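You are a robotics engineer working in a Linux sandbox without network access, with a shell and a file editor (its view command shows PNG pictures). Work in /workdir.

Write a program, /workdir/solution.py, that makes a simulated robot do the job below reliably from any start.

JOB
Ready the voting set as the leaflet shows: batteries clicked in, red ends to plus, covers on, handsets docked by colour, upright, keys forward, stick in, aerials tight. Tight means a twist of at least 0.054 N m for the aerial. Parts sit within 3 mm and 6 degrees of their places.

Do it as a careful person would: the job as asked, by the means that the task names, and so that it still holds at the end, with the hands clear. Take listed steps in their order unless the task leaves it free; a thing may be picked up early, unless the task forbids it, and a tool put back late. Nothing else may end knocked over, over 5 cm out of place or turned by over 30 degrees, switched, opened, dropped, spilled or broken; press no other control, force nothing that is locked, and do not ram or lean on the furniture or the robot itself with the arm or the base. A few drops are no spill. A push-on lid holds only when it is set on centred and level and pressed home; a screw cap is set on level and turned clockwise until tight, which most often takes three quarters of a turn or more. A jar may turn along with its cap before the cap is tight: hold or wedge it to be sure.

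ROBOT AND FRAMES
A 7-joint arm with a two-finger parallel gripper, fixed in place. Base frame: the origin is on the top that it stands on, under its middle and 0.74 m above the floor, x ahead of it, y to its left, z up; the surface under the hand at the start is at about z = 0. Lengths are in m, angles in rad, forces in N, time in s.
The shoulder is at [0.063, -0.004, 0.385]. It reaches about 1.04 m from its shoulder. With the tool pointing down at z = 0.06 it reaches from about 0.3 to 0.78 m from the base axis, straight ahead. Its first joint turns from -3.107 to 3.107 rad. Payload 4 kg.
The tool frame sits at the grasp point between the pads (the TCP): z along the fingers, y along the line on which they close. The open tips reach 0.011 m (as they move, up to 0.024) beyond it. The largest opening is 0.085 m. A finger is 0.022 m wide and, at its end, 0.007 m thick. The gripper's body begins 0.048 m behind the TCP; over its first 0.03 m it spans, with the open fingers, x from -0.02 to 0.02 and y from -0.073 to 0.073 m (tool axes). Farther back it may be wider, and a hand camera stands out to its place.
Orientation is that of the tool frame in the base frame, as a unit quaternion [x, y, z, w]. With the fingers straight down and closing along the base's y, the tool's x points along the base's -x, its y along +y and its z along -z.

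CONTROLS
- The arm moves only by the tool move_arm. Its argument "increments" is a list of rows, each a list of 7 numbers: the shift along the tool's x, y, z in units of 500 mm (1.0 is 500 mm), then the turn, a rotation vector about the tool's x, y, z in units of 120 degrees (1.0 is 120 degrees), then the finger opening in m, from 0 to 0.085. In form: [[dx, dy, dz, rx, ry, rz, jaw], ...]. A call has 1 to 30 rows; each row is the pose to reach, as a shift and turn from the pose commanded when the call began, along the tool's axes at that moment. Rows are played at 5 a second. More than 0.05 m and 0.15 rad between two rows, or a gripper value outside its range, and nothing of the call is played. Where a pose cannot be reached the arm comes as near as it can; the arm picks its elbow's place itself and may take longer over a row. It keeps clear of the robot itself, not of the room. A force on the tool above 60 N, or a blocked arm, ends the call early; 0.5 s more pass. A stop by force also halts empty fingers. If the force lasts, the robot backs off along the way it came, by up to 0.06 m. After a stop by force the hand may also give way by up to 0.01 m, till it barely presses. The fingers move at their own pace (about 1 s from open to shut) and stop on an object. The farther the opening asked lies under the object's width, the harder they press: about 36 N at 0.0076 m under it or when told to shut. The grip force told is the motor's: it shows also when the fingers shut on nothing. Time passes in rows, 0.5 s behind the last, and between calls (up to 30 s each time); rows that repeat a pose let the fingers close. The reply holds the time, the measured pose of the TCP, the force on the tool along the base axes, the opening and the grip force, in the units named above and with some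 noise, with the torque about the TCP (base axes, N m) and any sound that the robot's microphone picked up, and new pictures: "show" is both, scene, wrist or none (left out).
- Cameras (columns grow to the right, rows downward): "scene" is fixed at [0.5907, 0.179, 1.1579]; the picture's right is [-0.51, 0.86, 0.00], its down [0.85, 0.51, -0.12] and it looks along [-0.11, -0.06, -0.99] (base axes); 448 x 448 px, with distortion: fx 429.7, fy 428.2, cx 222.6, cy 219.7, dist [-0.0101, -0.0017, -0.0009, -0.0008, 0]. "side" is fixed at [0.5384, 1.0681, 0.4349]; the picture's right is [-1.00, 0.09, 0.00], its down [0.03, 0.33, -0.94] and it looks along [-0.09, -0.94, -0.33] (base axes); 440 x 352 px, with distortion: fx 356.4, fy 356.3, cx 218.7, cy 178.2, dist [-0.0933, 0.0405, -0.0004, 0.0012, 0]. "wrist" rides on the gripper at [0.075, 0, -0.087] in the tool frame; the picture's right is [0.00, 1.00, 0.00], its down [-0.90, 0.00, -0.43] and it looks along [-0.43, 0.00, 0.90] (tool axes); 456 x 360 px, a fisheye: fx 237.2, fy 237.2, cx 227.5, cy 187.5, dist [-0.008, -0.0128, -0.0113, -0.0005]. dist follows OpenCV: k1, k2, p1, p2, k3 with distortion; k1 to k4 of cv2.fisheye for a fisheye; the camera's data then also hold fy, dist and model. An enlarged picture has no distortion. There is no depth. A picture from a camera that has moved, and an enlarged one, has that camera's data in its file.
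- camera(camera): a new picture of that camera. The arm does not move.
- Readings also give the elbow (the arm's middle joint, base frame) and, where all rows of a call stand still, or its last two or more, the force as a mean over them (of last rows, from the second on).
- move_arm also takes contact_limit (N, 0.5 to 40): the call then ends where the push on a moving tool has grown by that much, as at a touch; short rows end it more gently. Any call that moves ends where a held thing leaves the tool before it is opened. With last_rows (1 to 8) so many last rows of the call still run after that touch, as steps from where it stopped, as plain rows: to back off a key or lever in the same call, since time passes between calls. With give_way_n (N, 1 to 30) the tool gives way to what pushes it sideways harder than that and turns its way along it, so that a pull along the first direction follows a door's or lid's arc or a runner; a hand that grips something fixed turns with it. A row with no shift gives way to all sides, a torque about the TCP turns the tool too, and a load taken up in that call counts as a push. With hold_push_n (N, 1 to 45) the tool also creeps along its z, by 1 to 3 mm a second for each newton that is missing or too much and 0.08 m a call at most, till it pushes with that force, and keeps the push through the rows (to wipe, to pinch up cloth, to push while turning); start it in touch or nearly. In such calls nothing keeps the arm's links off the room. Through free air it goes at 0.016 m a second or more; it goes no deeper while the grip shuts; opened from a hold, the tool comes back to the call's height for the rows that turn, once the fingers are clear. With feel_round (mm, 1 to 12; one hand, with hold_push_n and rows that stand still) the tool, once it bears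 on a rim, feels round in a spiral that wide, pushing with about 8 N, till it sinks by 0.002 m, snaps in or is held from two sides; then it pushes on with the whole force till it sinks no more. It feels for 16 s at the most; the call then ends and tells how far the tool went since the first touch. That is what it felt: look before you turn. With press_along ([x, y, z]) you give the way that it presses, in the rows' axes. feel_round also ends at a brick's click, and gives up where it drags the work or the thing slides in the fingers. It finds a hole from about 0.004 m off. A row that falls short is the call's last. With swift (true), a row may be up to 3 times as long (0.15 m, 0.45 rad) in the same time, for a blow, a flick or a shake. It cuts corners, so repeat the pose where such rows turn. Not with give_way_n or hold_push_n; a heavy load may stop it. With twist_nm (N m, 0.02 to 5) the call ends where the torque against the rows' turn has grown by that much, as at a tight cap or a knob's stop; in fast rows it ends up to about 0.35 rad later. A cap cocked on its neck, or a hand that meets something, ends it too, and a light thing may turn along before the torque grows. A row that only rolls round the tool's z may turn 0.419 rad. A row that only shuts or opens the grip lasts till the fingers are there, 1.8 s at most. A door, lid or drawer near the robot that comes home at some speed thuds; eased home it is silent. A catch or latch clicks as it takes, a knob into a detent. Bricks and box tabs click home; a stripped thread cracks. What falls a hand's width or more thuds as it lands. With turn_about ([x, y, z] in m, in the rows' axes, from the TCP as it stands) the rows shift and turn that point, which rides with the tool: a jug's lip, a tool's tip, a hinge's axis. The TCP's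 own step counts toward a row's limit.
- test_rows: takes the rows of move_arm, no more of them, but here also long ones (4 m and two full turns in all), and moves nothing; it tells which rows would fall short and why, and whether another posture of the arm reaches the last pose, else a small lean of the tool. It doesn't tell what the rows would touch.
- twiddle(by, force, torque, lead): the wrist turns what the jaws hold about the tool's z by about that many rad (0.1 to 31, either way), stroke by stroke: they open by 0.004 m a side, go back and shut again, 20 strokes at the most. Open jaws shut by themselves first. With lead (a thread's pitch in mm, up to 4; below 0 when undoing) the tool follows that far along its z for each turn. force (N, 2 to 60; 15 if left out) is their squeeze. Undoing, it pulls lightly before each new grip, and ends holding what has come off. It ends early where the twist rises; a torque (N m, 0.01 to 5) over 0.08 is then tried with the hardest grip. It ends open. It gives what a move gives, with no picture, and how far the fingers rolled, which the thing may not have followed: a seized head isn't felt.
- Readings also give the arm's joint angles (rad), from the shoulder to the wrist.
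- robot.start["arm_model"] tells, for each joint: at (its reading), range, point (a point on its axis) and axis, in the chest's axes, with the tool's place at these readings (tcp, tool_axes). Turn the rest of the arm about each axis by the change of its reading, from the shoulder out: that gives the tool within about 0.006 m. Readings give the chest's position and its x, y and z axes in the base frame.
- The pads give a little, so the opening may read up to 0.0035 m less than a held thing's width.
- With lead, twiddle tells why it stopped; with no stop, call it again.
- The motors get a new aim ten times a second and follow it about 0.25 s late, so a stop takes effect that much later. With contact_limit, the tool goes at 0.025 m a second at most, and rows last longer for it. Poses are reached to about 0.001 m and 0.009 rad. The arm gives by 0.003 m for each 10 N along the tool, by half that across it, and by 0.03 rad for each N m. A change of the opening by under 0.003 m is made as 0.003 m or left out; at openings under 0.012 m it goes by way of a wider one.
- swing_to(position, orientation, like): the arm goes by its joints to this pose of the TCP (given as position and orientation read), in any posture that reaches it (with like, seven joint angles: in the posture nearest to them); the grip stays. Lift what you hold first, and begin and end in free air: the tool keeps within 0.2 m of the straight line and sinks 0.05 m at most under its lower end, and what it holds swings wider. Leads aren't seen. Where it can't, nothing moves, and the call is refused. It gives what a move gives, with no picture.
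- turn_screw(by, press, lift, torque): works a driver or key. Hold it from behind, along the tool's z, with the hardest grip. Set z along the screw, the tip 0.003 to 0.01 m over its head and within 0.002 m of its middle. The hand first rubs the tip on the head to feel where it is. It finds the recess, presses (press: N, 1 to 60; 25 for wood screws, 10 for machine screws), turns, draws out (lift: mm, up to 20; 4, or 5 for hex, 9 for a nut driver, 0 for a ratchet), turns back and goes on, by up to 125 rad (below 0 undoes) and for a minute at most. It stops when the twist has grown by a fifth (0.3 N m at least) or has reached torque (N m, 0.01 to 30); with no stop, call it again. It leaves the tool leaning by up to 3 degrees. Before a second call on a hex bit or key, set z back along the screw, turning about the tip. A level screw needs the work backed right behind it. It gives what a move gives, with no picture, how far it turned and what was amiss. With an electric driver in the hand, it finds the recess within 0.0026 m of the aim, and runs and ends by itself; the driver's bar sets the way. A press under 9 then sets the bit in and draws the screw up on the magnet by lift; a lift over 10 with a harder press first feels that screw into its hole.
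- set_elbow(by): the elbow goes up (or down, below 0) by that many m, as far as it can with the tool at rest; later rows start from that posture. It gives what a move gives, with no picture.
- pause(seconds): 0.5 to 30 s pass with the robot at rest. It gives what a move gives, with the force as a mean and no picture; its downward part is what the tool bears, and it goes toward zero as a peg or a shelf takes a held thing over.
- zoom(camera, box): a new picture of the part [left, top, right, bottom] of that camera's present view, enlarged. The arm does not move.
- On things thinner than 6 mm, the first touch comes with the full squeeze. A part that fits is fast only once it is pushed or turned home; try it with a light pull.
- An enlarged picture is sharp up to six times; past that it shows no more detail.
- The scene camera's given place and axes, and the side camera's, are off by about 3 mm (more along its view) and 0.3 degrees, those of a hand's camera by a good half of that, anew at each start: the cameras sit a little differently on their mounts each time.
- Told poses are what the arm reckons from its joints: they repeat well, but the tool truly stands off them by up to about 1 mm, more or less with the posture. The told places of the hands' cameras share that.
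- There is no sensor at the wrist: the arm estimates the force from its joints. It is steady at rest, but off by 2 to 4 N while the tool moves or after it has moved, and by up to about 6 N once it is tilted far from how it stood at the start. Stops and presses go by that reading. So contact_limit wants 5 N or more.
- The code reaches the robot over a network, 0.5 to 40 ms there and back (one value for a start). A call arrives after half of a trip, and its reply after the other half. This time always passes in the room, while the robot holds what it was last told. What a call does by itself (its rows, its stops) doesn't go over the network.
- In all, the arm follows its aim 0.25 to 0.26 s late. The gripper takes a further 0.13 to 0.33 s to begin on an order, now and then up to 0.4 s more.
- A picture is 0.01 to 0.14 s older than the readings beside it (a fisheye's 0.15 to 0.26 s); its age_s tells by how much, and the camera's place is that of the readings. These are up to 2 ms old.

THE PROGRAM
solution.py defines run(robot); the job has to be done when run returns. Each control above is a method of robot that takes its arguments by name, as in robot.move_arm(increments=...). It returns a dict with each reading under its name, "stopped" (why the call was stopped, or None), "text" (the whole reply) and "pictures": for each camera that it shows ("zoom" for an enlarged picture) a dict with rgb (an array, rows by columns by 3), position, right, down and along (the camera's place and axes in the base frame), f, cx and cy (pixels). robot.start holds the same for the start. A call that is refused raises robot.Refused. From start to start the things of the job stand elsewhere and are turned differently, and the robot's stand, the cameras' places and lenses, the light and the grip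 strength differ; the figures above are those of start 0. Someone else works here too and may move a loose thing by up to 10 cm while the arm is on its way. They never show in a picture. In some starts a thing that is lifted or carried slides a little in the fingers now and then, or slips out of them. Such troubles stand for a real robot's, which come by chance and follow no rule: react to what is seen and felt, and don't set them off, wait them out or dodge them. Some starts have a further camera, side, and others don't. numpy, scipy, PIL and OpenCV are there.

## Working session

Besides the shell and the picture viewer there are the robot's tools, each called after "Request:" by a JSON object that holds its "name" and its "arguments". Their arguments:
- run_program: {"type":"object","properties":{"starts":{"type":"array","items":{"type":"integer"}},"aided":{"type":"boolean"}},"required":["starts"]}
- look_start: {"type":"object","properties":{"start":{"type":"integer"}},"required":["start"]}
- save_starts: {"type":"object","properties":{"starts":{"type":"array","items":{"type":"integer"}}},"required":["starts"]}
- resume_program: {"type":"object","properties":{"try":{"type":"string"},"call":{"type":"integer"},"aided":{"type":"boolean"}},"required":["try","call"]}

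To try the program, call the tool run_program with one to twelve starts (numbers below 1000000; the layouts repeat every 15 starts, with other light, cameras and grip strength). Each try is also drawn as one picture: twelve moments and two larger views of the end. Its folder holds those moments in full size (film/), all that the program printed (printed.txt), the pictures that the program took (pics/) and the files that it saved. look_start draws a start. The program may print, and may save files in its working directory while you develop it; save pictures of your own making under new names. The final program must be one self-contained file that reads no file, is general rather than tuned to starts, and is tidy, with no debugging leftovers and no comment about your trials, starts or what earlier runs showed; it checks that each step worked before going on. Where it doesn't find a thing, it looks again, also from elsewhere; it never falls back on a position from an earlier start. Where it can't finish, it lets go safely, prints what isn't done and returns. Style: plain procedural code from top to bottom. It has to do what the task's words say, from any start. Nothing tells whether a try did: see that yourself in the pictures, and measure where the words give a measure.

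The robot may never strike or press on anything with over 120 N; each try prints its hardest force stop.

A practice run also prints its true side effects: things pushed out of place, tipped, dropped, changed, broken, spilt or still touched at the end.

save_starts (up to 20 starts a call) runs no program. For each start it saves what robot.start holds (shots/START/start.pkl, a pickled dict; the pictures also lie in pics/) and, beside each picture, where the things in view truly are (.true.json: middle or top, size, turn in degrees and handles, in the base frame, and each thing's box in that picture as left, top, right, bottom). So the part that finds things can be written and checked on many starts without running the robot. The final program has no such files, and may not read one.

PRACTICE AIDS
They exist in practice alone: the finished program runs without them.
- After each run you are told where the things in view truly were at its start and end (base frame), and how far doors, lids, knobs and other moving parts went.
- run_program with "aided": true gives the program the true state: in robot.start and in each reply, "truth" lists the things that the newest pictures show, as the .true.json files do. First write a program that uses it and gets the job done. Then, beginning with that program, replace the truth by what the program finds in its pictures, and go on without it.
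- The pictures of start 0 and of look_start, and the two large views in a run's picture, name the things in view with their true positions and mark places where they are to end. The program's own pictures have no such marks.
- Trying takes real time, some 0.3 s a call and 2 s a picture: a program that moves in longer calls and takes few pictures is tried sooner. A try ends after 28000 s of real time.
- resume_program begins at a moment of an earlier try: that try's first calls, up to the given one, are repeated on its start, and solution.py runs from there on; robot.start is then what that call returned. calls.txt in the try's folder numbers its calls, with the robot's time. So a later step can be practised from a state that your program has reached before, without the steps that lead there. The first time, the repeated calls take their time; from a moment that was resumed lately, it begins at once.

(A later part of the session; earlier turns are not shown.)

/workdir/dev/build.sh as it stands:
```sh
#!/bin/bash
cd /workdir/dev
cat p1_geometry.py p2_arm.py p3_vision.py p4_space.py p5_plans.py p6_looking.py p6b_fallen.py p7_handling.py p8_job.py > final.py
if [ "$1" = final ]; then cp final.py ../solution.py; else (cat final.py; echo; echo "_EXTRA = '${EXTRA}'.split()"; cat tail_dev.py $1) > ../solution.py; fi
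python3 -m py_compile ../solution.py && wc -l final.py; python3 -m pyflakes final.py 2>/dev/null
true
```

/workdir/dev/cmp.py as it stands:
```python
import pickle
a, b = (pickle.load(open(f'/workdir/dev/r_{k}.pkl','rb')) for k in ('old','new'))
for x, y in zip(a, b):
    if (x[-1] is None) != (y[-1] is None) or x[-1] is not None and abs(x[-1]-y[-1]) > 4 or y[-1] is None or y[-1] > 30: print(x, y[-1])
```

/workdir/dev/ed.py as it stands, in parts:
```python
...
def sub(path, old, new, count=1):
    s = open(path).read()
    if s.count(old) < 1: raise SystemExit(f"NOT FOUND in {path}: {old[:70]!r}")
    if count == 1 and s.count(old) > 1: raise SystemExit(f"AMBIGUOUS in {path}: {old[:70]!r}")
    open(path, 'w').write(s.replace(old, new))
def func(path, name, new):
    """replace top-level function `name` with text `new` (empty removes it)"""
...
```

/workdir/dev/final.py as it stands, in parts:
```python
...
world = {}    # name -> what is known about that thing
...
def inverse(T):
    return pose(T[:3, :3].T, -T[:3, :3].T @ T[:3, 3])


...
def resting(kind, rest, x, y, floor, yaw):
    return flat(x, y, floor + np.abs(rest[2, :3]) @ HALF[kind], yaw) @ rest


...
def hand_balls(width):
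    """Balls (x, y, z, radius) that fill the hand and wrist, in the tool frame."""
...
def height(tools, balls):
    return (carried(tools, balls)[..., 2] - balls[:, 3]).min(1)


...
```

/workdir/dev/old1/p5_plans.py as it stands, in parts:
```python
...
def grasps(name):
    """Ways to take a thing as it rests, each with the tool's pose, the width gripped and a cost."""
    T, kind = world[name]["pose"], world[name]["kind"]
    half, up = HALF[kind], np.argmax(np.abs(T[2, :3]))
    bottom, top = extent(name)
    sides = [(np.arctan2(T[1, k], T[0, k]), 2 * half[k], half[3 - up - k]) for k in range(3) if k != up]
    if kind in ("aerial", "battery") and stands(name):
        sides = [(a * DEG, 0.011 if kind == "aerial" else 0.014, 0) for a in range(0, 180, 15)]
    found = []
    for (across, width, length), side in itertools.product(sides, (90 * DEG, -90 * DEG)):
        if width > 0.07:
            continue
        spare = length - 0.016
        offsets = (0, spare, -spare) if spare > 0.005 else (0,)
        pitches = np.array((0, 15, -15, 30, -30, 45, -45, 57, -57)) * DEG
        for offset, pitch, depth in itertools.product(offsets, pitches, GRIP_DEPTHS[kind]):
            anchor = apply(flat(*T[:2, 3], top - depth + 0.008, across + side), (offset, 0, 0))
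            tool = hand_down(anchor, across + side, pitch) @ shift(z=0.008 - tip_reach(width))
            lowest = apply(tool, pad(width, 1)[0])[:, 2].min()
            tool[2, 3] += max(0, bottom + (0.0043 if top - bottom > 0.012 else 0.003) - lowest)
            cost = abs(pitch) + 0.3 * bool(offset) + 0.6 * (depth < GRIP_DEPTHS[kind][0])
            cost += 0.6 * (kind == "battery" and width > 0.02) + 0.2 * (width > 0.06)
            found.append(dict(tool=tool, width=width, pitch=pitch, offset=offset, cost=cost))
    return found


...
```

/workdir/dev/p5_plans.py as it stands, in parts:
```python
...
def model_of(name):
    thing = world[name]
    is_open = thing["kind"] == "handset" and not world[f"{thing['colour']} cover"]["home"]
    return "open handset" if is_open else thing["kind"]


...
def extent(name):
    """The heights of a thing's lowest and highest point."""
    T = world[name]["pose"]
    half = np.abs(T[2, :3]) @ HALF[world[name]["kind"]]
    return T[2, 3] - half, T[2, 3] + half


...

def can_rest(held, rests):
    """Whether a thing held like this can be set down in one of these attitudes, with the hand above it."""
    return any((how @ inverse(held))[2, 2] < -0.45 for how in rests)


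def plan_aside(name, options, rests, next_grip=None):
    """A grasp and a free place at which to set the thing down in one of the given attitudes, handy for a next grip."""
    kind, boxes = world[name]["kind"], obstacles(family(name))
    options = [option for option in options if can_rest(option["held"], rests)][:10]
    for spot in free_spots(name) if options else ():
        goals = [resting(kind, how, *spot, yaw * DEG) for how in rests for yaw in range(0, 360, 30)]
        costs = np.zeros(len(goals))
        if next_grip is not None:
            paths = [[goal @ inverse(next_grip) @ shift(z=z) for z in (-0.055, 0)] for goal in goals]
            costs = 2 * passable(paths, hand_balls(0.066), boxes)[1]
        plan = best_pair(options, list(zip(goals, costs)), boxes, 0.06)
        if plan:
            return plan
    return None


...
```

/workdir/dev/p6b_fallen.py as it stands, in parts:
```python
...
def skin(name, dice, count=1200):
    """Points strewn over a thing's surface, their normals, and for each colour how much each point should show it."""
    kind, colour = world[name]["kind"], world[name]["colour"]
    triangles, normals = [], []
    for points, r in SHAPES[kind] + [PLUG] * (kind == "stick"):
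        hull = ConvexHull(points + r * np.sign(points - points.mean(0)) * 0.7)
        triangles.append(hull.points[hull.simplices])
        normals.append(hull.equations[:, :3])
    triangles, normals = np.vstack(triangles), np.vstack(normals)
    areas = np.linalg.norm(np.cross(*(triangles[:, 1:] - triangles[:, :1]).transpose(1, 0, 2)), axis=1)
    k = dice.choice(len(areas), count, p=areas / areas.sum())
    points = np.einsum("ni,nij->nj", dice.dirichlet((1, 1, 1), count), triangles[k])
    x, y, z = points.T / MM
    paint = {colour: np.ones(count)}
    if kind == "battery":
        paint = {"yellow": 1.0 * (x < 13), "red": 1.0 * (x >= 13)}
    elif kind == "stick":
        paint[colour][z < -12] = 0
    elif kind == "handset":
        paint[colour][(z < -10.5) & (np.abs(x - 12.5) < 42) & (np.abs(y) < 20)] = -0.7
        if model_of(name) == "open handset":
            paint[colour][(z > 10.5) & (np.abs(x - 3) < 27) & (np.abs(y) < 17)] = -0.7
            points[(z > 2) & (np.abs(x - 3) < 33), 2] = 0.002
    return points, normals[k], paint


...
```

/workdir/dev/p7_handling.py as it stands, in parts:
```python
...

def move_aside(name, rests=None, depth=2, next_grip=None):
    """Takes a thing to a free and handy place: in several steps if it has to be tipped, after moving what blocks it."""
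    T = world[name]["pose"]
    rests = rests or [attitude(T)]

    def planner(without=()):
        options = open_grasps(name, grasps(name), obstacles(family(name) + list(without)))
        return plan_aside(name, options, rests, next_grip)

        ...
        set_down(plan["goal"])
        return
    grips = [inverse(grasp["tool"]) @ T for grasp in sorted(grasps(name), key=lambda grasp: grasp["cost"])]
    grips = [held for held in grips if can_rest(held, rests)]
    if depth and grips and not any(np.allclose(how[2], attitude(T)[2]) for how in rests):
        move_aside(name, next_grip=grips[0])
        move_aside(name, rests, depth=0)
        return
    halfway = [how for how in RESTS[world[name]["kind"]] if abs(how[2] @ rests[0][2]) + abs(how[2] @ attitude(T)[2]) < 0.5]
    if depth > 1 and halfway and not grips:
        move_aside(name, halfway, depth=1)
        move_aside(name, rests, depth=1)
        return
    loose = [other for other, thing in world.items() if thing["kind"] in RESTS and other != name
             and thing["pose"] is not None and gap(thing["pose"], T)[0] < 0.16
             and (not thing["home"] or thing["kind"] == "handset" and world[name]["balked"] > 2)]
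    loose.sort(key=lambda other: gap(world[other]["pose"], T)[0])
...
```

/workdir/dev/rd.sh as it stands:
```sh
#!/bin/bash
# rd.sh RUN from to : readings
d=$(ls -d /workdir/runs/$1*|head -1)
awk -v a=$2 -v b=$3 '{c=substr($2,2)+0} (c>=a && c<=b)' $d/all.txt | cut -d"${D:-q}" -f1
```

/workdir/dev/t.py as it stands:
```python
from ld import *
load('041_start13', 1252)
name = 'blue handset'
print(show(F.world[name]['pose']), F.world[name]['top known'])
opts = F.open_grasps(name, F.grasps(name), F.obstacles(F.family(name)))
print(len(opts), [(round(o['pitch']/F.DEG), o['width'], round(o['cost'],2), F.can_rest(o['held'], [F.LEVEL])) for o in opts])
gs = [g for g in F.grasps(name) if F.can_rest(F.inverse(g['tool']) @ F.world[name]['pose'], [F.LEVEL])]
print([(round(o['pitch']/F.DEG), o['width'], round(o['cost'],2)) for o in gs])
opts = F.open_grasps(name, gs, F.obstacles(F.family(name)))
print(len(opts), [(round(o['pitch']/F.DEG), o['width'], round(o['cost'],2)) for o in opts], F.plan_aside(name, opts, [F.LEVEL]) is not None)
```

```bash
cd /workdir/dev; cat > e.py <<'E'
from ed import *
f = 'p6b_fallen.py'
sub(f, """        paint[colour][(z < -10.5) & (np.abs(x - 12.5) < 42) & (np.abs(y) < 20)] = -0.7
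        if model_of(name) == "open handset":
            paint[colour][(z > 10.5) & (np.abs(x - 3) < 27) & (np.abs(y) < 17)] = -0.7
            points[(z > 2) & (np.abs(x - 3) < 33), 2] = 0.002
""", """        inlay = (z < -10.5) & (np.abs(x - 12.5) < 42) & (np.abs(y) < 20)
        if model_of(name) == "open handset":
            inlay |= (z > 10.5) & (np.abs(x - 3) < 27) & (np.abs(y) < 17)
            points[(z > 2) & (np.abs(x - 3) < 33), 2] = 0.002
        paint = {colour: np.where(inlay, -0.35, 1), "table": -0.45 * inlay}
""")
func('p5_plans.py', 'can_rest', '''def can_rest(kind, held, rests):
    """Whether a thing held like this can be set down in one of these attitudes, with the hand above the table."""
    tools = np.array([resting(kind, how, 0, 0, 0, 0) @ inverse(held) for how in rests])
    balls = hand_balls(0.04)
    return np.any((tools[:, 2, 2] < -0.45) & (height(tools, balls[balls[:, 3] > 0.01]) > 0.0045))
''')
sub('p5_plans.py', 'if can_rest(option["held"], rests)][:10]', 'if can_rest(kind, option["held"], rests)][:10]')
func('p7_handling.py', 'move_aside', open('p7_handling.py').read().split('def move_aside')[1].split('\n\n\ndef ')[0].join(['def move_aside', '\n'])
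     .replace('    T = world[name]["pose"]\n', '    T, kind = world[name]["pose"], world[name]["kind"]\n')
     .replace('can_rest(held, rests)', 'can_rest(kind, held, rests)').replace('RESTS[world[name]["kind"]]', 'RESTS[kind]'))
E
python3 e.py; ./build.sh; python3 t_all.py r_new.pkl; python3 cmp.py; sed -i 's/F.can_rest(/F.can_rest("handset", /g' t.py; python3 t.py | tail -2 | sed 's/np.float64//g'
```

```text
2405 final.py
1 73 None 0 median 2.3 over [np.int64(24), np.int64(15), np.int64(9), np.int64(2)]
2 73 None 4 median 1.3 over [np.int64(0), np.int64(0), np.int64(0), np.int64(0)]
('032_start3', 'aerial 2', 2, (0.293, -0.237, 0.046), 0, None) None
('032_start3', 'aerial 2', 1, (0.339, -0.059, 0.091), 0, np.float64(188.2)) 188.2
('032_start3', 'aerial 2', 2, (0.339, -0.059, 0.091), 0, None) None
('039_start13', 'aerial 2', 1, (0.522, 0.015, 0.091), 0, np.float64(226.5)) 226.5
('039_start13', 'aerial 2', 2, (0.522, 0.015, 0.091), 0, None) None
('039_start8', 'aerial 1', 2, (0.343, -0.21, 0.05), 0, None) None
('041_start13', 'blue handset', 1, (0.368, 0.389, 0.062), 90, None) 3.1
('041_start13', 'blue handset', 1, (0.37, 0.39, 0.062), 90, None) 19.4
('041_start13', 'aerial 1', 1, (0.237, -0.236, 0.018), 76, np.float64(30.6)) 30.6
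[(-45, (0.05), (0.79)), (-45, (0.05), (1.39)), (-57, (0.05), (0.99)), (-57, (0.05), (1.59)), (45, (0.05), (0.79)), (45, (0.05), (1.39)), (57, (0.05), (0.99)), (57, (0.05), (1.59))]
0 [] False
```

```bash
cd /workdir/dev; EXTRA="drag_out" ./build.sh; cat sm.sh
```

```text
2405 final.py
#!/bin/bash
# sm.sh RUN... : summary of steps and troubles
for r in "$@"; do d=$(ls -d /workdir/runs/$r*|head -1); echo "== $d"
grep -E -e "^ *[0-9.]+ c[0-9]+ +(move_aside|trouble|REFUSED|moved|Traceback|end|shift_dock)" -e '!! [a-z]' -e "Error" $d/log.txt | sed -e 's/-0\.0\b/0/g' -e 's/ 0\.0\b/ 0/g' -e 's/; the commanded pose.*measured o//' -e 's/^ *//' -e 's/  */ /g' -e 's/stopped in row [0-9]*: //' | cut -c1-${W:-130}; done
```

Request:
{"name": "run_program", "arguments": {"starts": [32,33,38,43,36,39], "aided": true}}

```text
start 32: the program ran to its end; ended at 1452 s after 1041 calls; force stops 0; side effects: none; picture: runs/042_start32/film.png
truly, at the start (base frame, m): voting dock middle [0.488, 0.038, 0.027], turned 28.0 degrees; blue voting handset middle [0.361, 0.137, 0.012], turned -139.0 degrees; green voting handset middle [0.216, 0.164, 0.012], turned -106.0 degrees; orange voting handset middle [0.472, 0.241, 0.012], turned -141.0 degrees; battery middle [0.465, 0.362, 0.007], turned -128.0 degrees; battery middle [0.874, 0.329, 0.007], turned -164.0 degrees; blue battery cover middle [0.65, 0.304, 0.006], turned 24.0 degrees; battery middle [0.601, 0.499, 0.007], turned -92.0 degrees; battery middle [0.665, 0.144, 0.007], turned -131.0 degrees; green battery cover middle [0.599, 0.212, 0.006], turned -66.0 degrees; battery middle [0.345, 0.359, 0.007], turned 101.0 degrees; battery middle [0.29, 0.256, 0.007], turned 75.0 degrees; orange battery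 cover middle [0.788, 0.218, 0.006], turned -139.0 degrees; aerial middle [0.4, -0.14, 0.05], turned -154.0 degrees; aerial middle [0.311, -0.184, 0.05], turned -154.0 degrees; receiver stick middle [0.356, -0.162, 0.035], turned -154.0 degrees
truly, at the end (base frame, m): voting dock middle [0.487, 0.038, 0.027], turned 29.0 degrees; blue voting handset middle [0.424, -0.014, 0.083], turned 115.0 degrees; green voting handset middle [0.495, 0.025, 0.083], turned 119.0 degrees; orange voting handset middle [0.566, 0.063, 0.083], turned 119.0 degrees; battery middle [0.573, 0.068, 0.086], turned -152.0 degrees; battery middle [0.416, -0.018, 0.086], turned -152.0 degrees; blue battery cover middle [0.421, -0.008, 0.086], turned 27.0 degrees; battery middle [0.432, -0.009, 0.086], turned -152.0 degrees; battery middle [0.487, 0.021, 0.086], turned -154.0 degrees; green battery cover middle [0.492, 0.03, 0.086], turned 122.0 degrees; battery middle [0.557, 0.059, 0.086], turned 31.0 degrees; battery middle [0.503, 0.029, 0.086], turned -152.0 degrees; orange battery cover middle [0.563, 0.068, 0.086], turned 120.0 degrees; aerial middle [0.569, 0.132, 0.091], turned -103.0 degrees; aerial middle [0.364, 0.019, 0.091], turned -104.0 degrees; receiver stick middle [0.503, 0.093, 0.058], turned 29.0 degrees
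batteries in the orange handset: the battery 2 slipped out of the fingers
The voting set is ready.

start 33: the program ran to its end; ended at 1604 s after 1168 calls; force stops 0; side effects: none; picture: runs/042_start33/film.png
truly, at the start (base frame, m): voting dock middle [0.46, -0.027, 0.027], turned 35.0 degrees; blue voting handset middle [0.286, 0.04, 0.012], turned -74.0 degrees; green voting handset middle [0.183, -0.053, 0.012], turned -132.0 degrees; orange voting handset middle [0.386, 0.139, 0.012], turned -61.0 degrees; battery middle [0.602, 0.07, 0.007], turned -54.0 degrees; battery middle [0.455, 0.403, 0.007], turned 177.0 degrees; blue battery cover middle [0.784, 0.194, 0.006], turned 87.0 degrees; battery middle [0.35, 0.274, 0.007], turned -50.0 degrees; battery middle [0.547, 0.393, 0.007], turned -178.0 degrees; green battery cover middle [0.562, 0.154, 0.006], turned -116.0 degrees; battery middle [0.428, 0.284, 0.007], turned -141.0 degrees; battery middle [0.679, 0.175, 0.007], turned -170.0 degrees; orange battery cover middle [0.734, 0.291, 0.006], turned 79.0 degrees; aerial middle [0.238, -0.186, 0.05], turned -124.0 degrees; aerial middle [0.183, -0.269, 0.05], turned -124.0 degrees; receiver stick middle [0.211, -0.228, 0.035], turned -124.0 degrees
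truly, at the end (base frame, m): voting dock middle [0.459, -0.027, 0.027], turned 35.0 degrees; blue voting handset middle [0.403, -0.086, 0.083], turned 122.0 degrees; green voting handset middle [0.469, -0.04, 0.083], turned 125.0 degrees; orange voting handset middle [0.534, 0.006, 0.083], turned 126.0 degrees; battery middle [0.41, -0.08, 0.086], turned -144.0 degrees; battery middle [0.461, -0.045, 0.086], turned 36.0 degrees; blue battery cover middle [0.399, -0.081, 0.086], turned 15.0 degrees; battery middle [0.541, 0.012, 0.086], turned -154.0 degrees; battery middle [0.476, -0.035, 0.086], turned -146.0 degrees; green battery cover middle [0.465, -0.035, 0.086], turned -46.0 degrees; battery middle [0.526, 0.001, 0.086], turned 36.0 degrees; battery middle [0.395, -0.091, 0.086], turned 35.0 degrees; orange battery cover middle [0.53, 0.011, 0.086], turned -39.0 degrees; aerial middle [0.53, 0.075, 0.091], turned -86.0 degrees; aerial middle [0.339, -0.06, 0.091], turned -7.0 degrees; receiver stick middle [0.469, 0.029, 0.058], turned 34.0 degrees
batteries in the green handset: the battery 1 slipped out of the fingers
the left aerial: the aerial 2 slipped out of the fingers
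The voting set is ready.

start 38: the program ran to its end; ended at 1398 s after 1012 calls; force stops 0; side effects: none; picture: runs/042_start38/film.png
truly, at the start (base frame, m): voting dock middle [0.532, -0.01, 0.027], turned -136.0 degrees; blue voting handset middle [0.324, 0.155, 0.012], turned -116.0 degrees; green voting handset middle [0.2, 0.052, 0.012], turned -125.0 degrees; orange voting handset middle [0.452, 0.229, 0.012], turned -25.0 degrees; battery middle [0.586, 0.42, 0.007], turned 54.0 degrees; battery middle [0.644, 0.258, 0.007], turned 21.0 degrees; blue battery cover middle [0.826, 0.295, 0.006], turned 168.0 degrees; battery middle [0.492, 0.409, 0.007], turned 36.0 degrees; battery middle [0.54, 0.369, 0.007], turned 82.0 degrees; green battery cover middle [0.599, 0.189, 0.006], turned -137.0 degrees; battery middle [0.481, 0.32, 0.007], turned -30.0 degrees; battery middle [0.717, 0.296, 0.007], turned 56.0 degrees; orange battery cover middle [0.711, 0.134, 0.006], turned -86.0 degrees; aerial middle [0.343, -0.21, 0.05], turned -155.0 degrees; aerial middle [0.253, -0.253, 0.05], turned -155.0 degrees; receiver stick middle [0.298, -0.232, 0.035], turned -155.0 degrees
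truly, at the end (base frame, m): voting dock middle [0.532, -0.01, 0.027], turned -136.0 degrees; blue voting handset middle [0.579, 0.056, 0.083], turned -48.0 degrees; green voting handset middle [0.521, 0.0, 0.083], turned -46.0 degrees; orange voting handset middle [0.464, -0.054, 0.083], turned -47.0 degrees; battery middle [0.528, 0.006, 0.086], turned -136.0 degrees; battery middle [0.586, 0.062, 0.086], turned -137.0 degrees; blue battery cover middle [0.583, 0.051, 0.086], turned 39.0 degrees; battery middle [0.515, -0.006, 0.086], turned -128.0 degrees; battery middle [0.47, -0.048, 0.086], turned -136.0 degrees; green battery cover middle [0.525, -0.004, 0.086], turned 41.0 degrees; battery middle [0.457, -0.061, 0.086], turned 44.0 degrees; battery middle [0.572, 0.049, 0.086], turned -136.0 degrees; orange battery cover middle [0.468, -0.058, 0.086], turned -50.0 degrees; aerial middle [0.476, -0.122, 0.091], turned 129.0 degrees; aerial middle [0.645, 0.04, 0.091], turned -89.0 degrees; receiver stick middle [0.531, -0.067, 0.058], turned -136.0 degrees
batteries in the orange handset: the battery 4 was not between the fingers
The voting set is ready.

start 43: the program ran to its end; ended at 1701 s after 1237 calls; force stops 0; side effects: none; picture: runs/042_start43/film.png
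truly, at the start (base frame, m): voting dock middle [0.399, -0.008, 0.027], turned -150.0 degrees; blue voting handset middle [0.31, 0.113, 0.012], turned -133.0 degrees; green voting handset middle [0.17, 0.138, 0.012], turned -168.0 degrees; orange voting handset middle [0.344, 0.262, 0.012], turned -124.0 degrees; battery middle [0.792, 0.236, 0.007], turned 143.0 degrees; battery middle [0.29, 0.378, 0.007], turned -164.0 degrees; blue battery cover middle [0.686, 0.462, 0.006], turned 157.0 degrees; battery middle [0.478, 0.426, 0.007], turned -88.0 degrees; battery middle [0.699, 0.091, 0.007], turned -159.0 degrees; green battery cover middle [0.535, 0.182, 0.006], turned -94.0 degrees; battery middle [0.723, 0.17, 0.007], turned 41.0 degrees; battery middle [0.263, 0.182, 0.007], turned 150.0 degrees; orange battery cover middle [0.621, 0.126, 0.006], turned -150.0 degrees; aerial middle [0.27, -0.168, 0.05], turned -165.0 degrees; aerial middle [0.173, -0.194, 0.05], turned -165.0 degrees; receiver stick middle [0.221, -0.181, 0.035], turned -165.0 degrees
truly, at the end (base frame, m): voting dock middle [0.398, -0.008, 0.027], turned -150.0 degrees; blue voting handset middle [0.461, 0.046, 0.083], turned -60.0 degrees; green voting handset middle [0.391, 0.006, 0.083], turned -61.0 degrees; orange voting handset middle [0.322, -0.033, 0.083], turned -60.0 degrees; battery middle [0.453, 0.041, 0.086], turned -149.0 degrees; battery middle [0.314, -0.038, 0.086], turned 28.0 degrees; blue battery cover middle [0.464, 0.041, 0.086], turned -128.0 degrees; battery middle [0.383, 0.001, 0.086], turned -149.0 degrees; battery middle [0.469, 0.05, 0.086], turned -149.0 degrees; green battery cover middle [0.394, 0.001, 0.086], turned 122.0 degrees; battery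 middle [0.399, 0.01, 0.086], turned -147.0 degrees; battery middle [0.33, -0.029, 0.086], turned -68.0 degrees; orange battery cover middle [0.325, -0.039, 0.086], turned -55.0 degrees; aerial middle [0.318, -0.102, 0.091], turned -149.0 degrees; aerial middle [0.521, 0.014, 0.091], turned -149.0 degrees; receiver stick middle [0.384, -0.062, 0.058], turned -151.0 degrees
batteries in the green handset: the green handset slipped out of the fingers
batteries in the blue handset: the battery 2 was not between the fingers
batteries in the blue handset: the battery 4 slipped out of the fingers
docking the green handset: the green handset slipped out of the fingers
docking the blue handset: the blue handset slipped out of the fingers
The voting set is ready.

start 36: the program ran to its end; ended at 2047 s after 1433 calls; force stops 1, the hardest at 60 N; side effects: none; picture: runs/042_start36/film.png
truly, at the start (base frame, m): voting dock middle [0.483, 0.014, 0.027], turned -134.0 degrees; blue voting handset middle [0.355, 0.058, 0.012], turned -143.0 degrees; green voting handset middle [0.233, 0.104, 0.012], turned -108.0 degrees; orange voting handset middle [0.449, 0.195, 0.012], turned -129.0 degrees; battery middle [0.693, 0.502, 0.007], turned 173.0 degrees; battery middle [0.67, 0.267, 0.007], turned 67.0 degrees; blue battery cover middle [0.789, 0.3, 0.006], turned -66.0 degrees; battery middle [0.336, 0.212, 0.007], turned -155.0 degrees; battery middle [0.725, 0.09, 0.007], turned 142.0 degrees; green battery cover middle [0.607, 0.185, 0.006], turned 101.0 degrees; battery middle [0.396, 0.386, 0.007], turned -93.0 degrees; battery middle [0.5, 0.347, 0.007], turned 174.0 degrees; orange battery cover middle [0.744, 0.168, 0.006],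 turned 45.0 degrees; aerial middle [0.314, -0.065, 0.05], turned -128.0 degrees; aerial middle [0.253, -0.144, 0.05], turned -128.0 degrees; receiver stick middle [0.283, -0.104, 0.035], turned -128.0 degrees
truly, at the end (base frame, m): voting dock middle [0.482, 0.015, 0.027], turned -133.0 degrees; blue voting handset middle [0.525, 0.083, 0.083], turned -46.0 degrees; green voting handset middle [0.471, 0.025, 0.083], turned -43.0 degrees; orange voting handset middle [0.416, -0.033, 0.083], turned -43.0 degrees; battery middle [0.532, 0.09, 0.086], turned -134.0 degrees; battery middle [0.477, 0.031, 0.086], turned -133.0 degrees; blue battery cover middle [0.529, 0.079, 0.086], turned -129.0 degrees; battery middle [0.519, 0.077, 0.086], turned -134.0 degrees; battery middle [0.465, 0.018, 0.086], turned 46.0 degrees; green battery cover middle [0.475, 0.021, 0.086], turned -146.0 degrees; battery middle [0.41, -0.04, 0.086], turned 46.0 degrees; battery middle [0.423, -0.026, 0.086], turned 33.0 degrees; orange battery cover middle [0.421, -0.037, 0.086], turned 142.0 degrees; aerial middle [0.432, -0.099, 0.091], turned -131.0 degrees; aerial middle [0.593, 0.071, 0.091], turned -87.0 degrees; receiver stick middle [0.483, -0.042, 0.058], turned -132.0 degrees
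batteries in the orange handset: the battery 1 slipped out of the fingers
batteries in the green handset: the green handset was not held as it seemed
batteries in the green handset: the green handset was not held as it seemed
batteries in the green handset: the green handset was not held as it seemed
batteries in the green handset: the battery 4 slipped out of the fingers
batteries in the blue handset: the battery 1 slipped out of the fingers
docking the green handset: the green handset slipped out of the fingers
docking the green handset: the green handset slipped out of the fingers
docking the blue handset: the blue handset slipped out of the fingers
docking the blue handset: the blue handset slipped out of the fingers
The voting set is ready.

start 39: the program ran to its end; ended at 1487 s after 1046 calls; force stops 0; side effects: none; picture: runs/042_start39/film.png
truly, at the start (base frame, m): voting dock middle [0.47, -0.031, 0.027], turned -118.0 degrees; blue voting handset middle [0.297, 0.038, 0.012], turned -120.0 degrees; green voting handset middle [0.201, -0.152, 0.012], turned -144.0 degrees; orange voting handset middle [0.33, 0.202, 0.012], turned -137.0 degrees; battery middle [0.401, 0.136, 0.007], turned -171.0 degrees; battery middle [0.872, 0.236, 0.007], turned 99.0 degrees; blue battery cover middle [0.686, 0.424, 0.006], turned -41.0 degrees; battery middle [0.69, 0.152, 0.007], turned -50.0 degrees; battery middle [0.689, 0.054, 0.007], turned 169.0 degrees; green battery cover middle [0.6, 0.122, 0.006], turned -132.0 degrees; battery middle [0.758, 0.165, 0.007], turned -34.0 degrees; battery middle [0.444, 0.336, 0.007], turned 85.0 degrees; orange battery cover middle [0.697, 0.234, 0.006], turned -142.0 degrees; aerial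 middle [0.344, -0.232, 0.05], turned -165.0 degrees; aerial middle [0.247, -0.257, 0.05], turned -165.0 degrees; receiver stick middle [0.296, -0.244, 0.035], turned -165.0 degrees
truly, at the end (base frame, m): voting dock middle [0.47, -0.031, 0.027], turned -118.0 degrees; blue voting handset middle [0.493, 0.047, 0.083], turned -30.0 degrees; green voting handset middle [0.457, -0.024, 0.083], turned -29.0 degrees; orange voting handset middle [0.419, -0.095, 0.083], turned -28.0 degrees; battery middle [0.415, -0.103, 0.086], turned 62.0 degrees; battery middle [0.497, 0.055, 0.086], turned 66.0 degrees; blue battery cover middle [0.498, 0.044, 0.086], turned -63.0 degrees; battery middle [0.461, -0.016, 0.086], turned -118.0 degrees; battery middle [0.489, 0.039, 0.086], turned 62.0 degrees; green battery cover middle [0.462, -0.027, 0.086], turned 13.0 degrees; battery middle [0.453, -0.032, 0.086], turned -118.0 degrees; battery middle [0.424, -0.087, 0.086], turned -115.0 degrees; orange battery cover middle [0.424, -0.098, 0.086], turned -34.0 degrees; aerial middle [0.453, -0.154, 0.091], turned -159.0 degrees; aerial middle [0.562, 0.053, 0.091], turned -115.0 degrees; receiver stick middle [0.487, -0.085, 0.058], turned -117.0 degrees
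The voting set is ready.
```

```bash
cd /workdir/dev; L=/workdir/runs/042_start36/log.txt; grep -n "!! [a-z]" $L | cut -c1-200; n=$(grep -n "not held as it seemed" $L | head -1 | cut -d: -f1); sed -n "$((n-16)),$((n+52))p" $L | cut -c1-175
```

```text
9:   49.9 c35     !! stopped in row 4: the held thing left the tool; the commanded pose is now the measured one [] z 88.4 F [0.6, -0.5, 0.5] w 0.0044
72:  196.8 c164     !! stopped in row 12: the force on the tool changed by as much as was asked; the commanded pose now lies on the r [] z 39.9 F [-0.6, 0.2, 2.3] w 0.0501
93:  265.0 c204     !! stopped in row 11: the force on the tool changed by as much as was asked; the commanded pose now lies on the r [] z 38.4 F [-0.3, -0.9, 2.3] w 0.0501
143:  402.5 c274     !! stopped in row 11: the force on the tool changed by as much as was asked; the commanded pose now lies on the r [] z 38.7 F [-0.4, -0.9, 1.6] w 0.0501
163:  475.1 c316    !! stopped in row 8: the held thing left the tool; the commanded pose is now the measured one [] z 92.0 F [1.7, -1.0, 0.3] w 0.0044
252:  686.1 c499    !! stopped in row 4: the held thing left the tool; the commanded pose is now the measured one [] z 89.8 F [1.3, 0.2, -0.7] w 0.004
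274:  749.3 c548    !! stopped in row 1: the force on the tool passed its limit at 60 N (the readings are from after the stop); the c [] z 43.3 F [0.9, 0.7, 7.3] w 0.014
443: 1161.4 c923      !! stopped in row 4: the held thing left the tool; the commanded pose is now the measured one [] z 85.5 F [-0.4, -0.6, 0.3] w 0.0393
463: 1216.6 c955       !! stopped in row 14: the held thing left the tool; the commanded pose is now the measured one [] z 85.2 F [0.9, 1.2, 1.2] w 0.0393
543: 1430.5 c1137   !! stopped in row 5: the held thing left the tool; the commanded pose is now the measured one [] z 179.4 F [-0.2, 1.3, 1.3] w 0.0393
553: 1476.8 c1167   !! stopped in row 5: the held thing left the tool; the commanded pose is now the measured one [] z 180.1 F [0.9, -0.5, 0.7] w 0.0408
574: 1551.9 c1220   !! stopped in row 5: it sank and bears again, or is held from two sides; the commanded pose is now the measured o [] z 140.9 F [1.2, 1.2, 2.3] w 0.0501
595: 1606.8 c1265   !! stopped in row 5: it sank and bears again, or is held from two sides; the commanded pose is now the measured o [] z 88.9 F [0.6, 2.1, 3.4] w 0.0189
637: 1812.5 c1352  !! the twist at the wrist rose to the torque asked for ['fingers rolled: 9.46'] z 133.7 F [0.5, 1.2, 0.4] w 0.0172
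638: 1824.7 c1353  !! the twist at the wrist rose to the torque asked for ['fingers rolled: 0.035'] z 133.5 F [0.7, 0.1, 0.2] w 0.0172
672: 2026.1 c1428  !! the twist at the wrist rose to the torque asked for ['fingers rolled: 9.704'] z 132.6 F [-0.2, 1.0, 0.2] w 0.0175
673: 2038.0 c1429  !! the twist at the wrist rose to the torque asked for ['fingers rolled: 0.035'] z 132.5 F [-0.9, 0.9, 0.3] w 0.0164
  167.8 c141     -> 0.0428
  168.7 c142   move_aside green handset list
  168.7 c142    take green handset fn
  175.9 c149     top lead nan
  175.9 c149     locate f014 green handset d [0.1 0.2 -0.7 0.0 -0.0 0.2] share 0.83 at [233.2 105.0 10.8 -0.0 0.0 -108.1]
  188.6 c158     -> {pitch=-0.524 offset=0.000 width=0.050 opening=0.066 cost=0.539 total=0.596}
  188.6 c158    set_down [330.0 290.0 11.5 -0.0 -0.0 -120.0]
  188.6 c158     line_up fn
  188.6 c158      low way len 0.21 top 0.086 0.6s q [0.91, 1.03, 0.06, 1.45, 0.03, 1.18, 0.16]
  191.9 c159      followed miss 0.0006 q [0.95, 1.03, 0.12, 1.45, -0.01, 1.18, 0.2]
  192.9 c161      regard f015 green handset d [0.6 -0.5 -0.1 -0.0 0.0 0.2] share 0.99 at [329.9 289.4 71.7 0.2 0.1 -119.5]
  192.9 c162      moved orange handset [0.7 -5.0 -0.0 -0.0 0.0 -0.0]
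  192.9 c162      -> [330.0 290.0 11.5 -0.0 -0.0 -120.0]
  196.8 c164     !! stopped in row 12: the force on the tool changed by as much as was asked; the commanded pose now lies on the r [] z 39.9 F [-0.6, 0.2, 2.3] w 0.0501
  198.3 c165     let_go
  199.6 c166      -> green handset
  201.2 c167     trouble the green handset was not held as it seemed
  201.2 c167   survey
  206.2 c174    fallen f016 green handset [320.4 292.5 16.6 8.5 -13.3 -119.5] yaw -120 tilt 13 truth ([0.321, 0.293, 0.02], -121.0, 21) 0.9s
  206.2 c174    fallen f017 battery 1 [342.5 267.6 22.3 -42.2 94.0 -22.1] yaw -95 tilt 102 truth ([0.344, 0.269, 0.007], -88.0, 162) 0.9s
  206.2 c174    overview f018
  206.2 c174    examine green handset
  227.3 c181     fallen f019 green handset [314.7 296.6 11.0 0.0 0.0 -117.7] yaw -118 tilt 0 truth ([0.321, 0.293, 0.02], -121.0, 21) 1.4s
  227.3 c181    examine battery 1
  239.5 c187     fallen f020 battery 1 None  truth ([0.344, 0.269, 0.007], -88.0, 162) 1.5s
  239.5 c187   move_aside green handset
  239.5 c187    take green handset fn
  258.4 c198     -> {pitch=0.000 offset=0.000 width=0.050 opening=0.066 cost=0.406 total=0.455}
  258.4 c198    set_down [330.0 290.0 11.5 -0.0 -0.0 -120.0]
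  258.4 c198     line_up fn
  258.4 c198      low way len 0.02 top 0.092 0.5s q [0.82, 0.76, 0.0, 2.04, 0.0, 0.34, 0.23]
  260.2 c199      followed miss 0.0006 q [0.77, 0.76, -0.07, 2.04, 0.15, 0.35, 0.09]
  261.2 c201      regard f021 green handset d [0.2 -0.7 0.2 0.1 -0.1 0.2] share 0.98 at [329.3 290.6 71.7 -0.1 -0.4 -119.9]
  261.2 c202      -> [330.0 290.0 11.5 -0.0 -0.0 -120.0]
  265.0 c204     !! stopped in row 11: the force on the tool changed by as much as was asked; the commanded pose now lies on the r [] z 38.4 F [-0.3, -0.9, 2.3] w 0.0501
  266.6 c205     let_go
  267.7 c206      -> green handset
  269.4 c207     trouble the green handset was not held as it seemed
  269.4 c207   survey
  274.2 c213    fallen f022 green handset [324.3 291.6 16.1 8.0 -11.3 -114.7] yaw -115 tilt 12 truth ([0.325, 0.291, 0.02], -116.0, 21) 1.0s
  274.2 c213    fallen f023 battery 1 None  truth ([0.347, 0.269, 0.007], -88.0, 135) 0.1s
  274.2 c213    fallen f024 battery 1 None  truth ([0.347, 0.269, 0.007], -88.0, 135) 1.0s
  274.2 c213    overview f025
  281.5 c219    fallen f026 battery 1 None  truth ([0.347, 0.269, 0.007], -88.0, 135) 0.9s
  281.5 c219    fallen f027 battery 1 None  truth ([0.347, 0.269, 0.007], -88.0, 135) 1.0s
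  281.5 c219    overview f028
  288.6 c222    fallen f029 battery 1 None  truth ([0.347, 0.269, 0.007], -88.0, 135) 1.0s
  288.6 c222    fallen f030 battery 1 None  truth ([0.347, 0.269, 0.007], -88.0, 135) 0.9s
  288.6 c222    overview f031
  298.6 c225    fallen f032 battery 1 None  truth ([0.347, 0.269, 0.007], -88.0, 135) 1.1s
  298.6 c225    fallen f033 battery 1 None  truth ([0.347, 0.269, 0.007], -88.0, 135) 1.1s
  298.6 c225    overview f034
  314.2 c228    fallen f035 battery 1 None  truth ([0.347, 0.269, 0.007], -88.0, 135) 1.0s
  314.2 c228    fallen f036 battery 1 None  truth ([0.347, 0.269, 0.007], -88.0, 135) 1.0s
  314.2 c228    overview f037
  325.9 c231    fallen f038 battery 1 None  truth ([0.347, 0.269, 0.007], -88.0, 135) 1.0s
  325.9 c231    fallen f039 battery 1 None  truth ([0.347, 0.269, 0.007], -88.0, 135) 1.0s
  325.9 c231    overview f040
  331.7 c234    fallen f041 battery 1 None  truth ([0.347, 0.269, 0.007], -88.0, 135) 1.0s
  331.7 c234    fallen f042 battery 1 None  truth ([0.347, 0.269, 0.007], -88.0, 135) 0.9s
  331.7 c234    overview f043
  338.3 c237    fallen f044 battery 1 None  truth ([0.347, 0.269, 0.007], -88.0, 135) 0.1s
  338.3 c237    fallen f045 battery 1 None  truth ([0.347, 0.269, 0.007], -88.0, 135) 0.1s
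  338.3 c237    overview f046
  343.1 c240    fallen f047 battery 1 None  truth ([0.347, 0.269, 0.007], -88.0, 135) 0.1s
  343.1 c240    fallen f048 battery 1 None  truth ([0.347, 0.269, 0.007], -88.0, 135) 0.1s
  343.1 c240    overview f049
  347.9 c243    fallen f050 battery 1 None  truth ([0.347, 0.269, 0.007], -88.0, 135) 1.0s
  347.9 c243    fallen f051 battery 1 None  truth ([0.347, 0.269, 0.007], -88.0, 135) 0.9s
```

```bash
cd /workdir/dev; for r in 38 43; do L=/workdir/runs/042_start$r/log.txt; n=$(grep -n "not between" $L | head -1 | cut -d: -f1); sed -n "$((n-4)),$((n+7))p" $L | cut -c1-185; echo; done
```

```text
   71.9 c61      !!  ['heard: snap'] z 42.4 F [-1.6, -0.8, 10.9] w 0.0
   73.4 c63      -> 0.0423
   74.3 c64    take battery 4 fn
   82.7 c69     locate f007 battery 4 d [0.2 -0.4 0.2 -0.0 -0.0 -0.1] share 0.77 at [540.0 369.2 7.3 -0.0 0.0 82.1]
   94.3 c79     trouble the battery 4 was not between the fingers
   94.3 c79    survey
   99.5 c86     fallen f008 battery 4 [472.1 326.8 6.9 -89.1 -14.5 14.5] yaw 19 tilt 90 truth ([0.472, 0.327, 0.007], 18.0, 129) 0.9s
   99.5 c86     overview f009
   99.5 c86     examine battery 4
  116.0 c93      fallen f010 battery 4 [471.2 326.6 7.3 -91.9 -13.3 14.3] yaw 17 tilt 93 truth ([0.472, 0.327, 0.007], 18.0, 129) 1.4s
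  116.0 c93    take battery 4 fn
  126.2 c98     locate f011 battery 4 d [0.0 -0.6 0.1 -0.0 -0.0 0.1] share 0.79 at [471.4 326.4 7.2 -0.0 0.0 18.1]

  321.9 c280   top lead 0.48
  321.9 c280   locate f023 blue handset d [1.0 -0.0 -0.2 -0.0 0.0 0.2] share 0.96 at [309.9 112.3 11.3 0.0 -0.0 -133.0]
  321.9 c280   take battery 2 fn
  330.8 c287    locate f024 battery 2 d [0.8 0.5 0.0 0.0 0.0 0.4] share 0.78 at [699.4 91.4 7.1 0.0 0.0 -159.5]
  340.2 c294    trouble the battery 2 was not between the fingers
  340.2 c294   survey
  345.7 c301    fallen f025 battery 2 [715.2 169.8 7.0 -42.2 104.2 -99.0] yaw -136 tilt 93 truth ([0.714, 0.168, 0.007], -135.0, 101) 1.0s
  345.7 c301    overview f026
  345.7 c301    examine battery 2
  364.3 c309     fallen f027 battery 2 [714.1 168.0 7.5 67.8 -164.3 -13.0] yaw -135 tilt 171 truth ([0.714, 0.168, 0.007], -135.0, 101) 1.6s
  364.3 c309   move_aside blue handset list
  364.3 c309    take blue handset fn
```

```bash
cd /workdir/dev; L=/workdir/runs/042_start36/log.txt; sed -n "5,20p" $L | cut -c1-175; echo ...; sed -n "128,162p" $L | grep -v "fallen.*None\|overview" | cut -c1-175; echo ...; sed -n "252,290p" $L | cut -c1-175; ./rd.sh 042_start36 540 552 | cut -c1-120
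```

```text
   33.8 c21    top lead -0.45
   33.8 c21    locate f003 orange handset d [-0.5 -0.4 -0.7 -0.0 -0.0 180.0] share 0.95 at [448.3 195.1 10.8 0.0 0.0 -129.5]
   33.8 c21    take battery 1 fn
   39.0 c26     locate f004 battery 1 d [0.5 0.6 0.1 -0.0 0.0 -0.0] share 0.79 at [336.3 212.7 7.2 0.0 0.0 -155.1]
   49.9 c35     !! stopped in row 4: the held thing left the tool; the commanded pose is now the measured one [] z 88.4 F [0.6, -0.5, 0.5] w 0.0044
   51.4 c36     trouble the battery 1 slipped out of the fingers
   52.9 c37    survey
   57.6 c43     fallen f005 battery 1 [335.5 215.1 7.1 -24.8 114.8 -113.8] yaw -156 tilt 91 truth ([0.336, 0.214, 0.007], -156.0, 11) 0.8s
   57.6 c43     overview f006
   57.6 c43     examine battery 1
   75.7 c50      fallen f007 battery 1 None  truth ([0.344, 0.269, 0.007], -89.0, 159) 0.1s
   75.7 c50    take battery 5 fn
   81.2 c55     locate f008 battery 5 d [-3.1 0.7 0.2 -0.0 0.0 -0.1] share 0.84 at [500.6 347.4 7.3 -0.0 0.0 173.9]
   92.1 c64     -> {pitch=0.000 offset=0.000 width=0.014 opening=0.030 cost=0.001 total=0.095}
   92.1 c64    line_up fn orange handset
   92.1 c64     low way len 0.16 top 0.100 0.3s q [0.47, 0.76, -0.01, 1.92, -0.0, 0.47, 0.41]
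...
  353.8 c246    examine green handset
  374.5 c255     fallen f056 green handset [324.5 291.9 18.4 12.1 -19.3 -114.3] yaw -116 tilt 19 truth ([0.325, 0.291, 0.02], -116.0, 21) 1.4s
  374.5 c255   move_aside green handset
  374.5 c255    take green handset fn
  395.8 c268     -> {pitch=0.000 offset=0.000 width=0.050 opening=0.066 cost=0.433 total=0.484}
  395.8 c268    set_down [330.0 290.0 11.5 -0.0 -0.0 -120.0]
  395.8 c268     line_up fn
  395.8 c268      low way len 0.01 top 0.093 0.5s q [0.81, 0.76, -0.01, 2.03, -0.0, 0.36, 0.23]
  397.7 c269      followed miss 0.0005 q [0.76, 0.76, -0.08, 2.02, 0.14, 0.37, 0.1]
  398.7 c271      regard f057 green handset d [0.2 -0.8 -0.0 0.0 -0.5 0.0] share 0.99 at [329.5 290.5 71.5 -0.6 -0.4 -119.7]
  398.7 c272      -> [330.0 290.0 11.5 -0.0 -0.0 -120.0]
  402.5 c274     !! stopped in row 11: the force on the tool changed by as much as was asked; the commanded pose now lies on the r [] z 38.7 F [-0.4, -0.9, 1.6] w 0.0501
  404.0 c275     let_go
  405.1 c276      -> green handset
  406.8 c277     trouble the green handset was not held as it seemed
  406.8 c277   survey
  411.6 c283    fallen f058 green handset [323.0 300.6 13.2 3.2 -3.8 -116.3] yaw -116 tilt 4 truth ([0.325, 0.3, 0.012], -117.0, 0) 1.0s
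  411.6 c283    fallen f059 battery 1 [448.3 273.9 7.8 -73.5 72.2 -62.4] yaw -87 tilt 96 truth ([0.45, 0.273, 0.007], -88.0, 28) 1.0s
  411.6 c283    examine green handset
  431.9 c290     fallen f061 green handset [324.4 301.1 11.0 0.0 -0.0 -117.1] yaw -117 tilt 0 truth ([0.325, 0.3, 0.012], -117.0, 0) 1.5s
  431.9 c290    examine battery 1
  444.5 c296     fallen f062 battery 1 [449.7 273.9 7.0 -70.5 68.3 -68.2] yaw -88 tilt 90 truth ([0.45, 0.273, 0.007], -88.0, 28) 1.6s
  450.0 c301   top lead 0.63
  450.0 c301   locate f063 green handset d [-0.9 0.4 -0.9 0.0 0.0 0.1] share 0.93 at [324.5 300.8 10.6 -0.0 0.0 -117.1]
  450.0 c301   take battery 1 fn
  450.0 c301   take battery 4 fn
  461.2 c306    locate f064 battery 4 d [-2.1 0.5 -0.2 -0.0 0.0 0.2] share 0.96 at [669.3 267.0 6.9 -0.0 0.0 67.1]
  472.6 c315    -> {pitch=0.000 offset=0.000 width=0.014 opening=0.030 cost=0.014 total=0.222}
  472.6 c315   line_up fn green handset
  472.6 c315    low way len 0.39 top 0.100 0.3s q [0.87, 0.72, 0.01, 2.04, 0.01, 0.38, 0.22]
...
  686.1 c499    !! stopped in row 4: the held thing left the tool; the commanded pose is now the measured one [] z 89.8 F [1.3, 0.2, -0.7] w 0.004
  687.7 c500    trouble the battery 1 slipped out of the fingers
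  689.2 c501   survey
  693.4 c507    fallen f079 battery 1 [463.2 369.9 7.1 -66.6 70.3 -71.7] yaw -93 tilt 88 truth ([0.466, 0.369, 0.007], -90.0, 64) 0.9s
  693.4 c507    overview f080
  693.4 c507    examine battery 1
  711.6 c515     fallen f081 battery 1 [465.8 369.5 7.7 -67.6 71.4 -68.1] yaw -91 tilt 91 truth ([0.466, 0.369, 0.007], -90.0, 64) 1.5s
  711.6 c515   take battery 1 fn
  718.8 c520    locate f082 battery 1 d [-0.6 -0.5 0.3 0.0 -0.0 -0.0] share 0.82 at [465.8 368.8 7.4 0.0 0.0 -90.5]
  729.6 c529    -> {pitch=0.000 offset=0.000 width=0.014 opening=0.030 cost=0.004 total=0.308}
  729.6 c529   line_up fn blue handset
  729.6 c529    low way len 0.37 top 0.101 0.3s q [0.19, 0.64, 0.05, 2.34, -0.26, 0.17, -2.39]
  734.9 c531    followed miss 0.0006 q [0.18, 0.65, 0.04, 2.34, -0.26, 0.17, -2.39]
  735.9 c533    regard f083 battery 1 d [-0.2 -0.7 -1.1 0.0 -0.4 -0.2] share 0.82 at [357.0 50.0 78.0 -0.6 0.2 -143.2]
  735.9 c535    top lead 0.71
  735.9 c535    locate f084 blue handset d [-0.5 -0.2 -0.0 0.0 0.0 0.1] share 0.96 at [354.4 58.4 11.3 0.0 -0.0 -142.9]
  735.9 c535    -> [357.5 49.4 19.3 0.0 -0.0 -142.9]
  735.9 c535   feel_in [356.3 48.6 22.3 -8.7 -2.9 -142.6] 0.0035
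  740.5 c538    press 0.0447 3.5000
  744.9 c544     -> 0.0446
  744.9 c544    -> True
  747.7 c546   press 0.0395 2
  749.3 c548    !! stopped in row 1: the force on the tool passed its limit at 60 N (the readings are from after the stop); the c [] z 43.3 F [0.9, 0.7, 7.3] w 0.014
  750.9 c549    -> 0.0433
  750.9 c549   let_go 0.0030
  752.7 c550    -> battery 1
  752.7 c550   press_home [0.3609, 0.0517, 0.0227] 0.0040
  759.2 c557    press 0.0386 47 0.0030
  761.4 c560     !!  ['heard: snap'] z 42.8 F [0.4, -1.4, 7.8] w 0.0
  762.9 c562     -> 0.0427
  763.8 c563   take battery 2 fn
  763.8 c563   take battery 2 fn
  763.8 c563   move_aside battery 2 list
  763.8 c563    take battery 2 fn
  773.7 c570     locate f085 battery 2 d [0.1 0.6 0.1 -0.0 0.0 -0.6] share 0.81 at [692.4 502.6 7.2 0.0 -0.0 173.5]
  782.7 c576     -> {pitch=0.524 offset=0.000 width=0.014 opening=0.030 cost=0.703 total=0.841}
  782.7 c576    set_down [470.0 370.0 7.1 -0.0 -0.0 -150.0]
  782.7 c576     line_up fn
  782.7 c576      low way len 0.26 top 0.090 0.3s q [1.0, 0.86, 0.26, 2.04, 0.08, -0.24, -0.44]
742.0 c540 [358.6 48.6 48.6 54.7 -164.5 1.6] F [0.9, 0.4, 1.3] M [-0.11, 0.23, 0.29] w 0.014 29.0 
742.7 c541 [358.6 48.5 47.3 54.7 -164.4 1.7] F [0.3, 0.3, 1.8] M [-0.05, 0.1, 0.31] w 0.014 29.3 
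743.4 c542 [358.7 48.5 47.4 54.7 -164.5 1.6] F [0.4, 0.3, 1.8] M [-0.06, 0.11, 0.31] w 0.014 28.7 
744.1 c543 [358.9 48.7 45.6 54.7 -164.5 1.6] F [0.7, 0.7, 1.2] M [-0.15, 0.12, 0.21] w 0.014 29.1 
744.9 c544 [358.6 48.5 44.6 54.7 -164.4 1.7] F [1.1, 0.5, 1.0] M [-0.26, 0.21, 0.08] w 0.014 29.2 
746.4 c545 [361.9 51.6 44.4 54.9 -164.5 2.4] F [-0.3, -0.6, 0.4] M [-0.08, 0.04, 0.17] w 0.014 29.3 
747.7 c546 [361.4 50.4 42.5 57.9 -170.4 -1.3] F [1.2, 0.6, 0.6] M [-0.12, 0.11, -0.03] w 0.014 29.3 
748.4 c547 [361.2 50.4 41.4 57.9 -170.4 -1.3] F [1.8, -0.4, -0.4] M [-0.02, 0.16, 0.04] w 0.014 28.8 
749.3 c548 [362.7 50.6 43.3 -57.6 170.0 1.1] F [0.9, 0.7, 7.3] M [-0.1, 0.0, 0.11] w 0.014 29.1 
750.9 c549 [362.7 50.6 43.3 -57.6 170.0 1.1] F [1.0, 0.7, 7.4] M [-0.1, 0.01, 0.11] w 0.014 29.2 
752.7 c550 [362.9 50.6 43.3 -57.6 170.0 1.1] F [1.6, 0.6, 1.0] M [-0.19, 0.17, 0.08] w 0.02 0.0 
753.4 c551 [361.8 50.6 55.9 57.8 -170.5 -0.7] F [0.3, -0.3, 0.3] M [0.04, -0.05, 0.06] w 0.02 0.0 
754.8 c552 [361.9 50.6 55.9 57.8 -170.5 -0.7] F [0.2, -0.4, 0.3] M [0.05, -0.07, 0.06] w 0.0 35.1 
```

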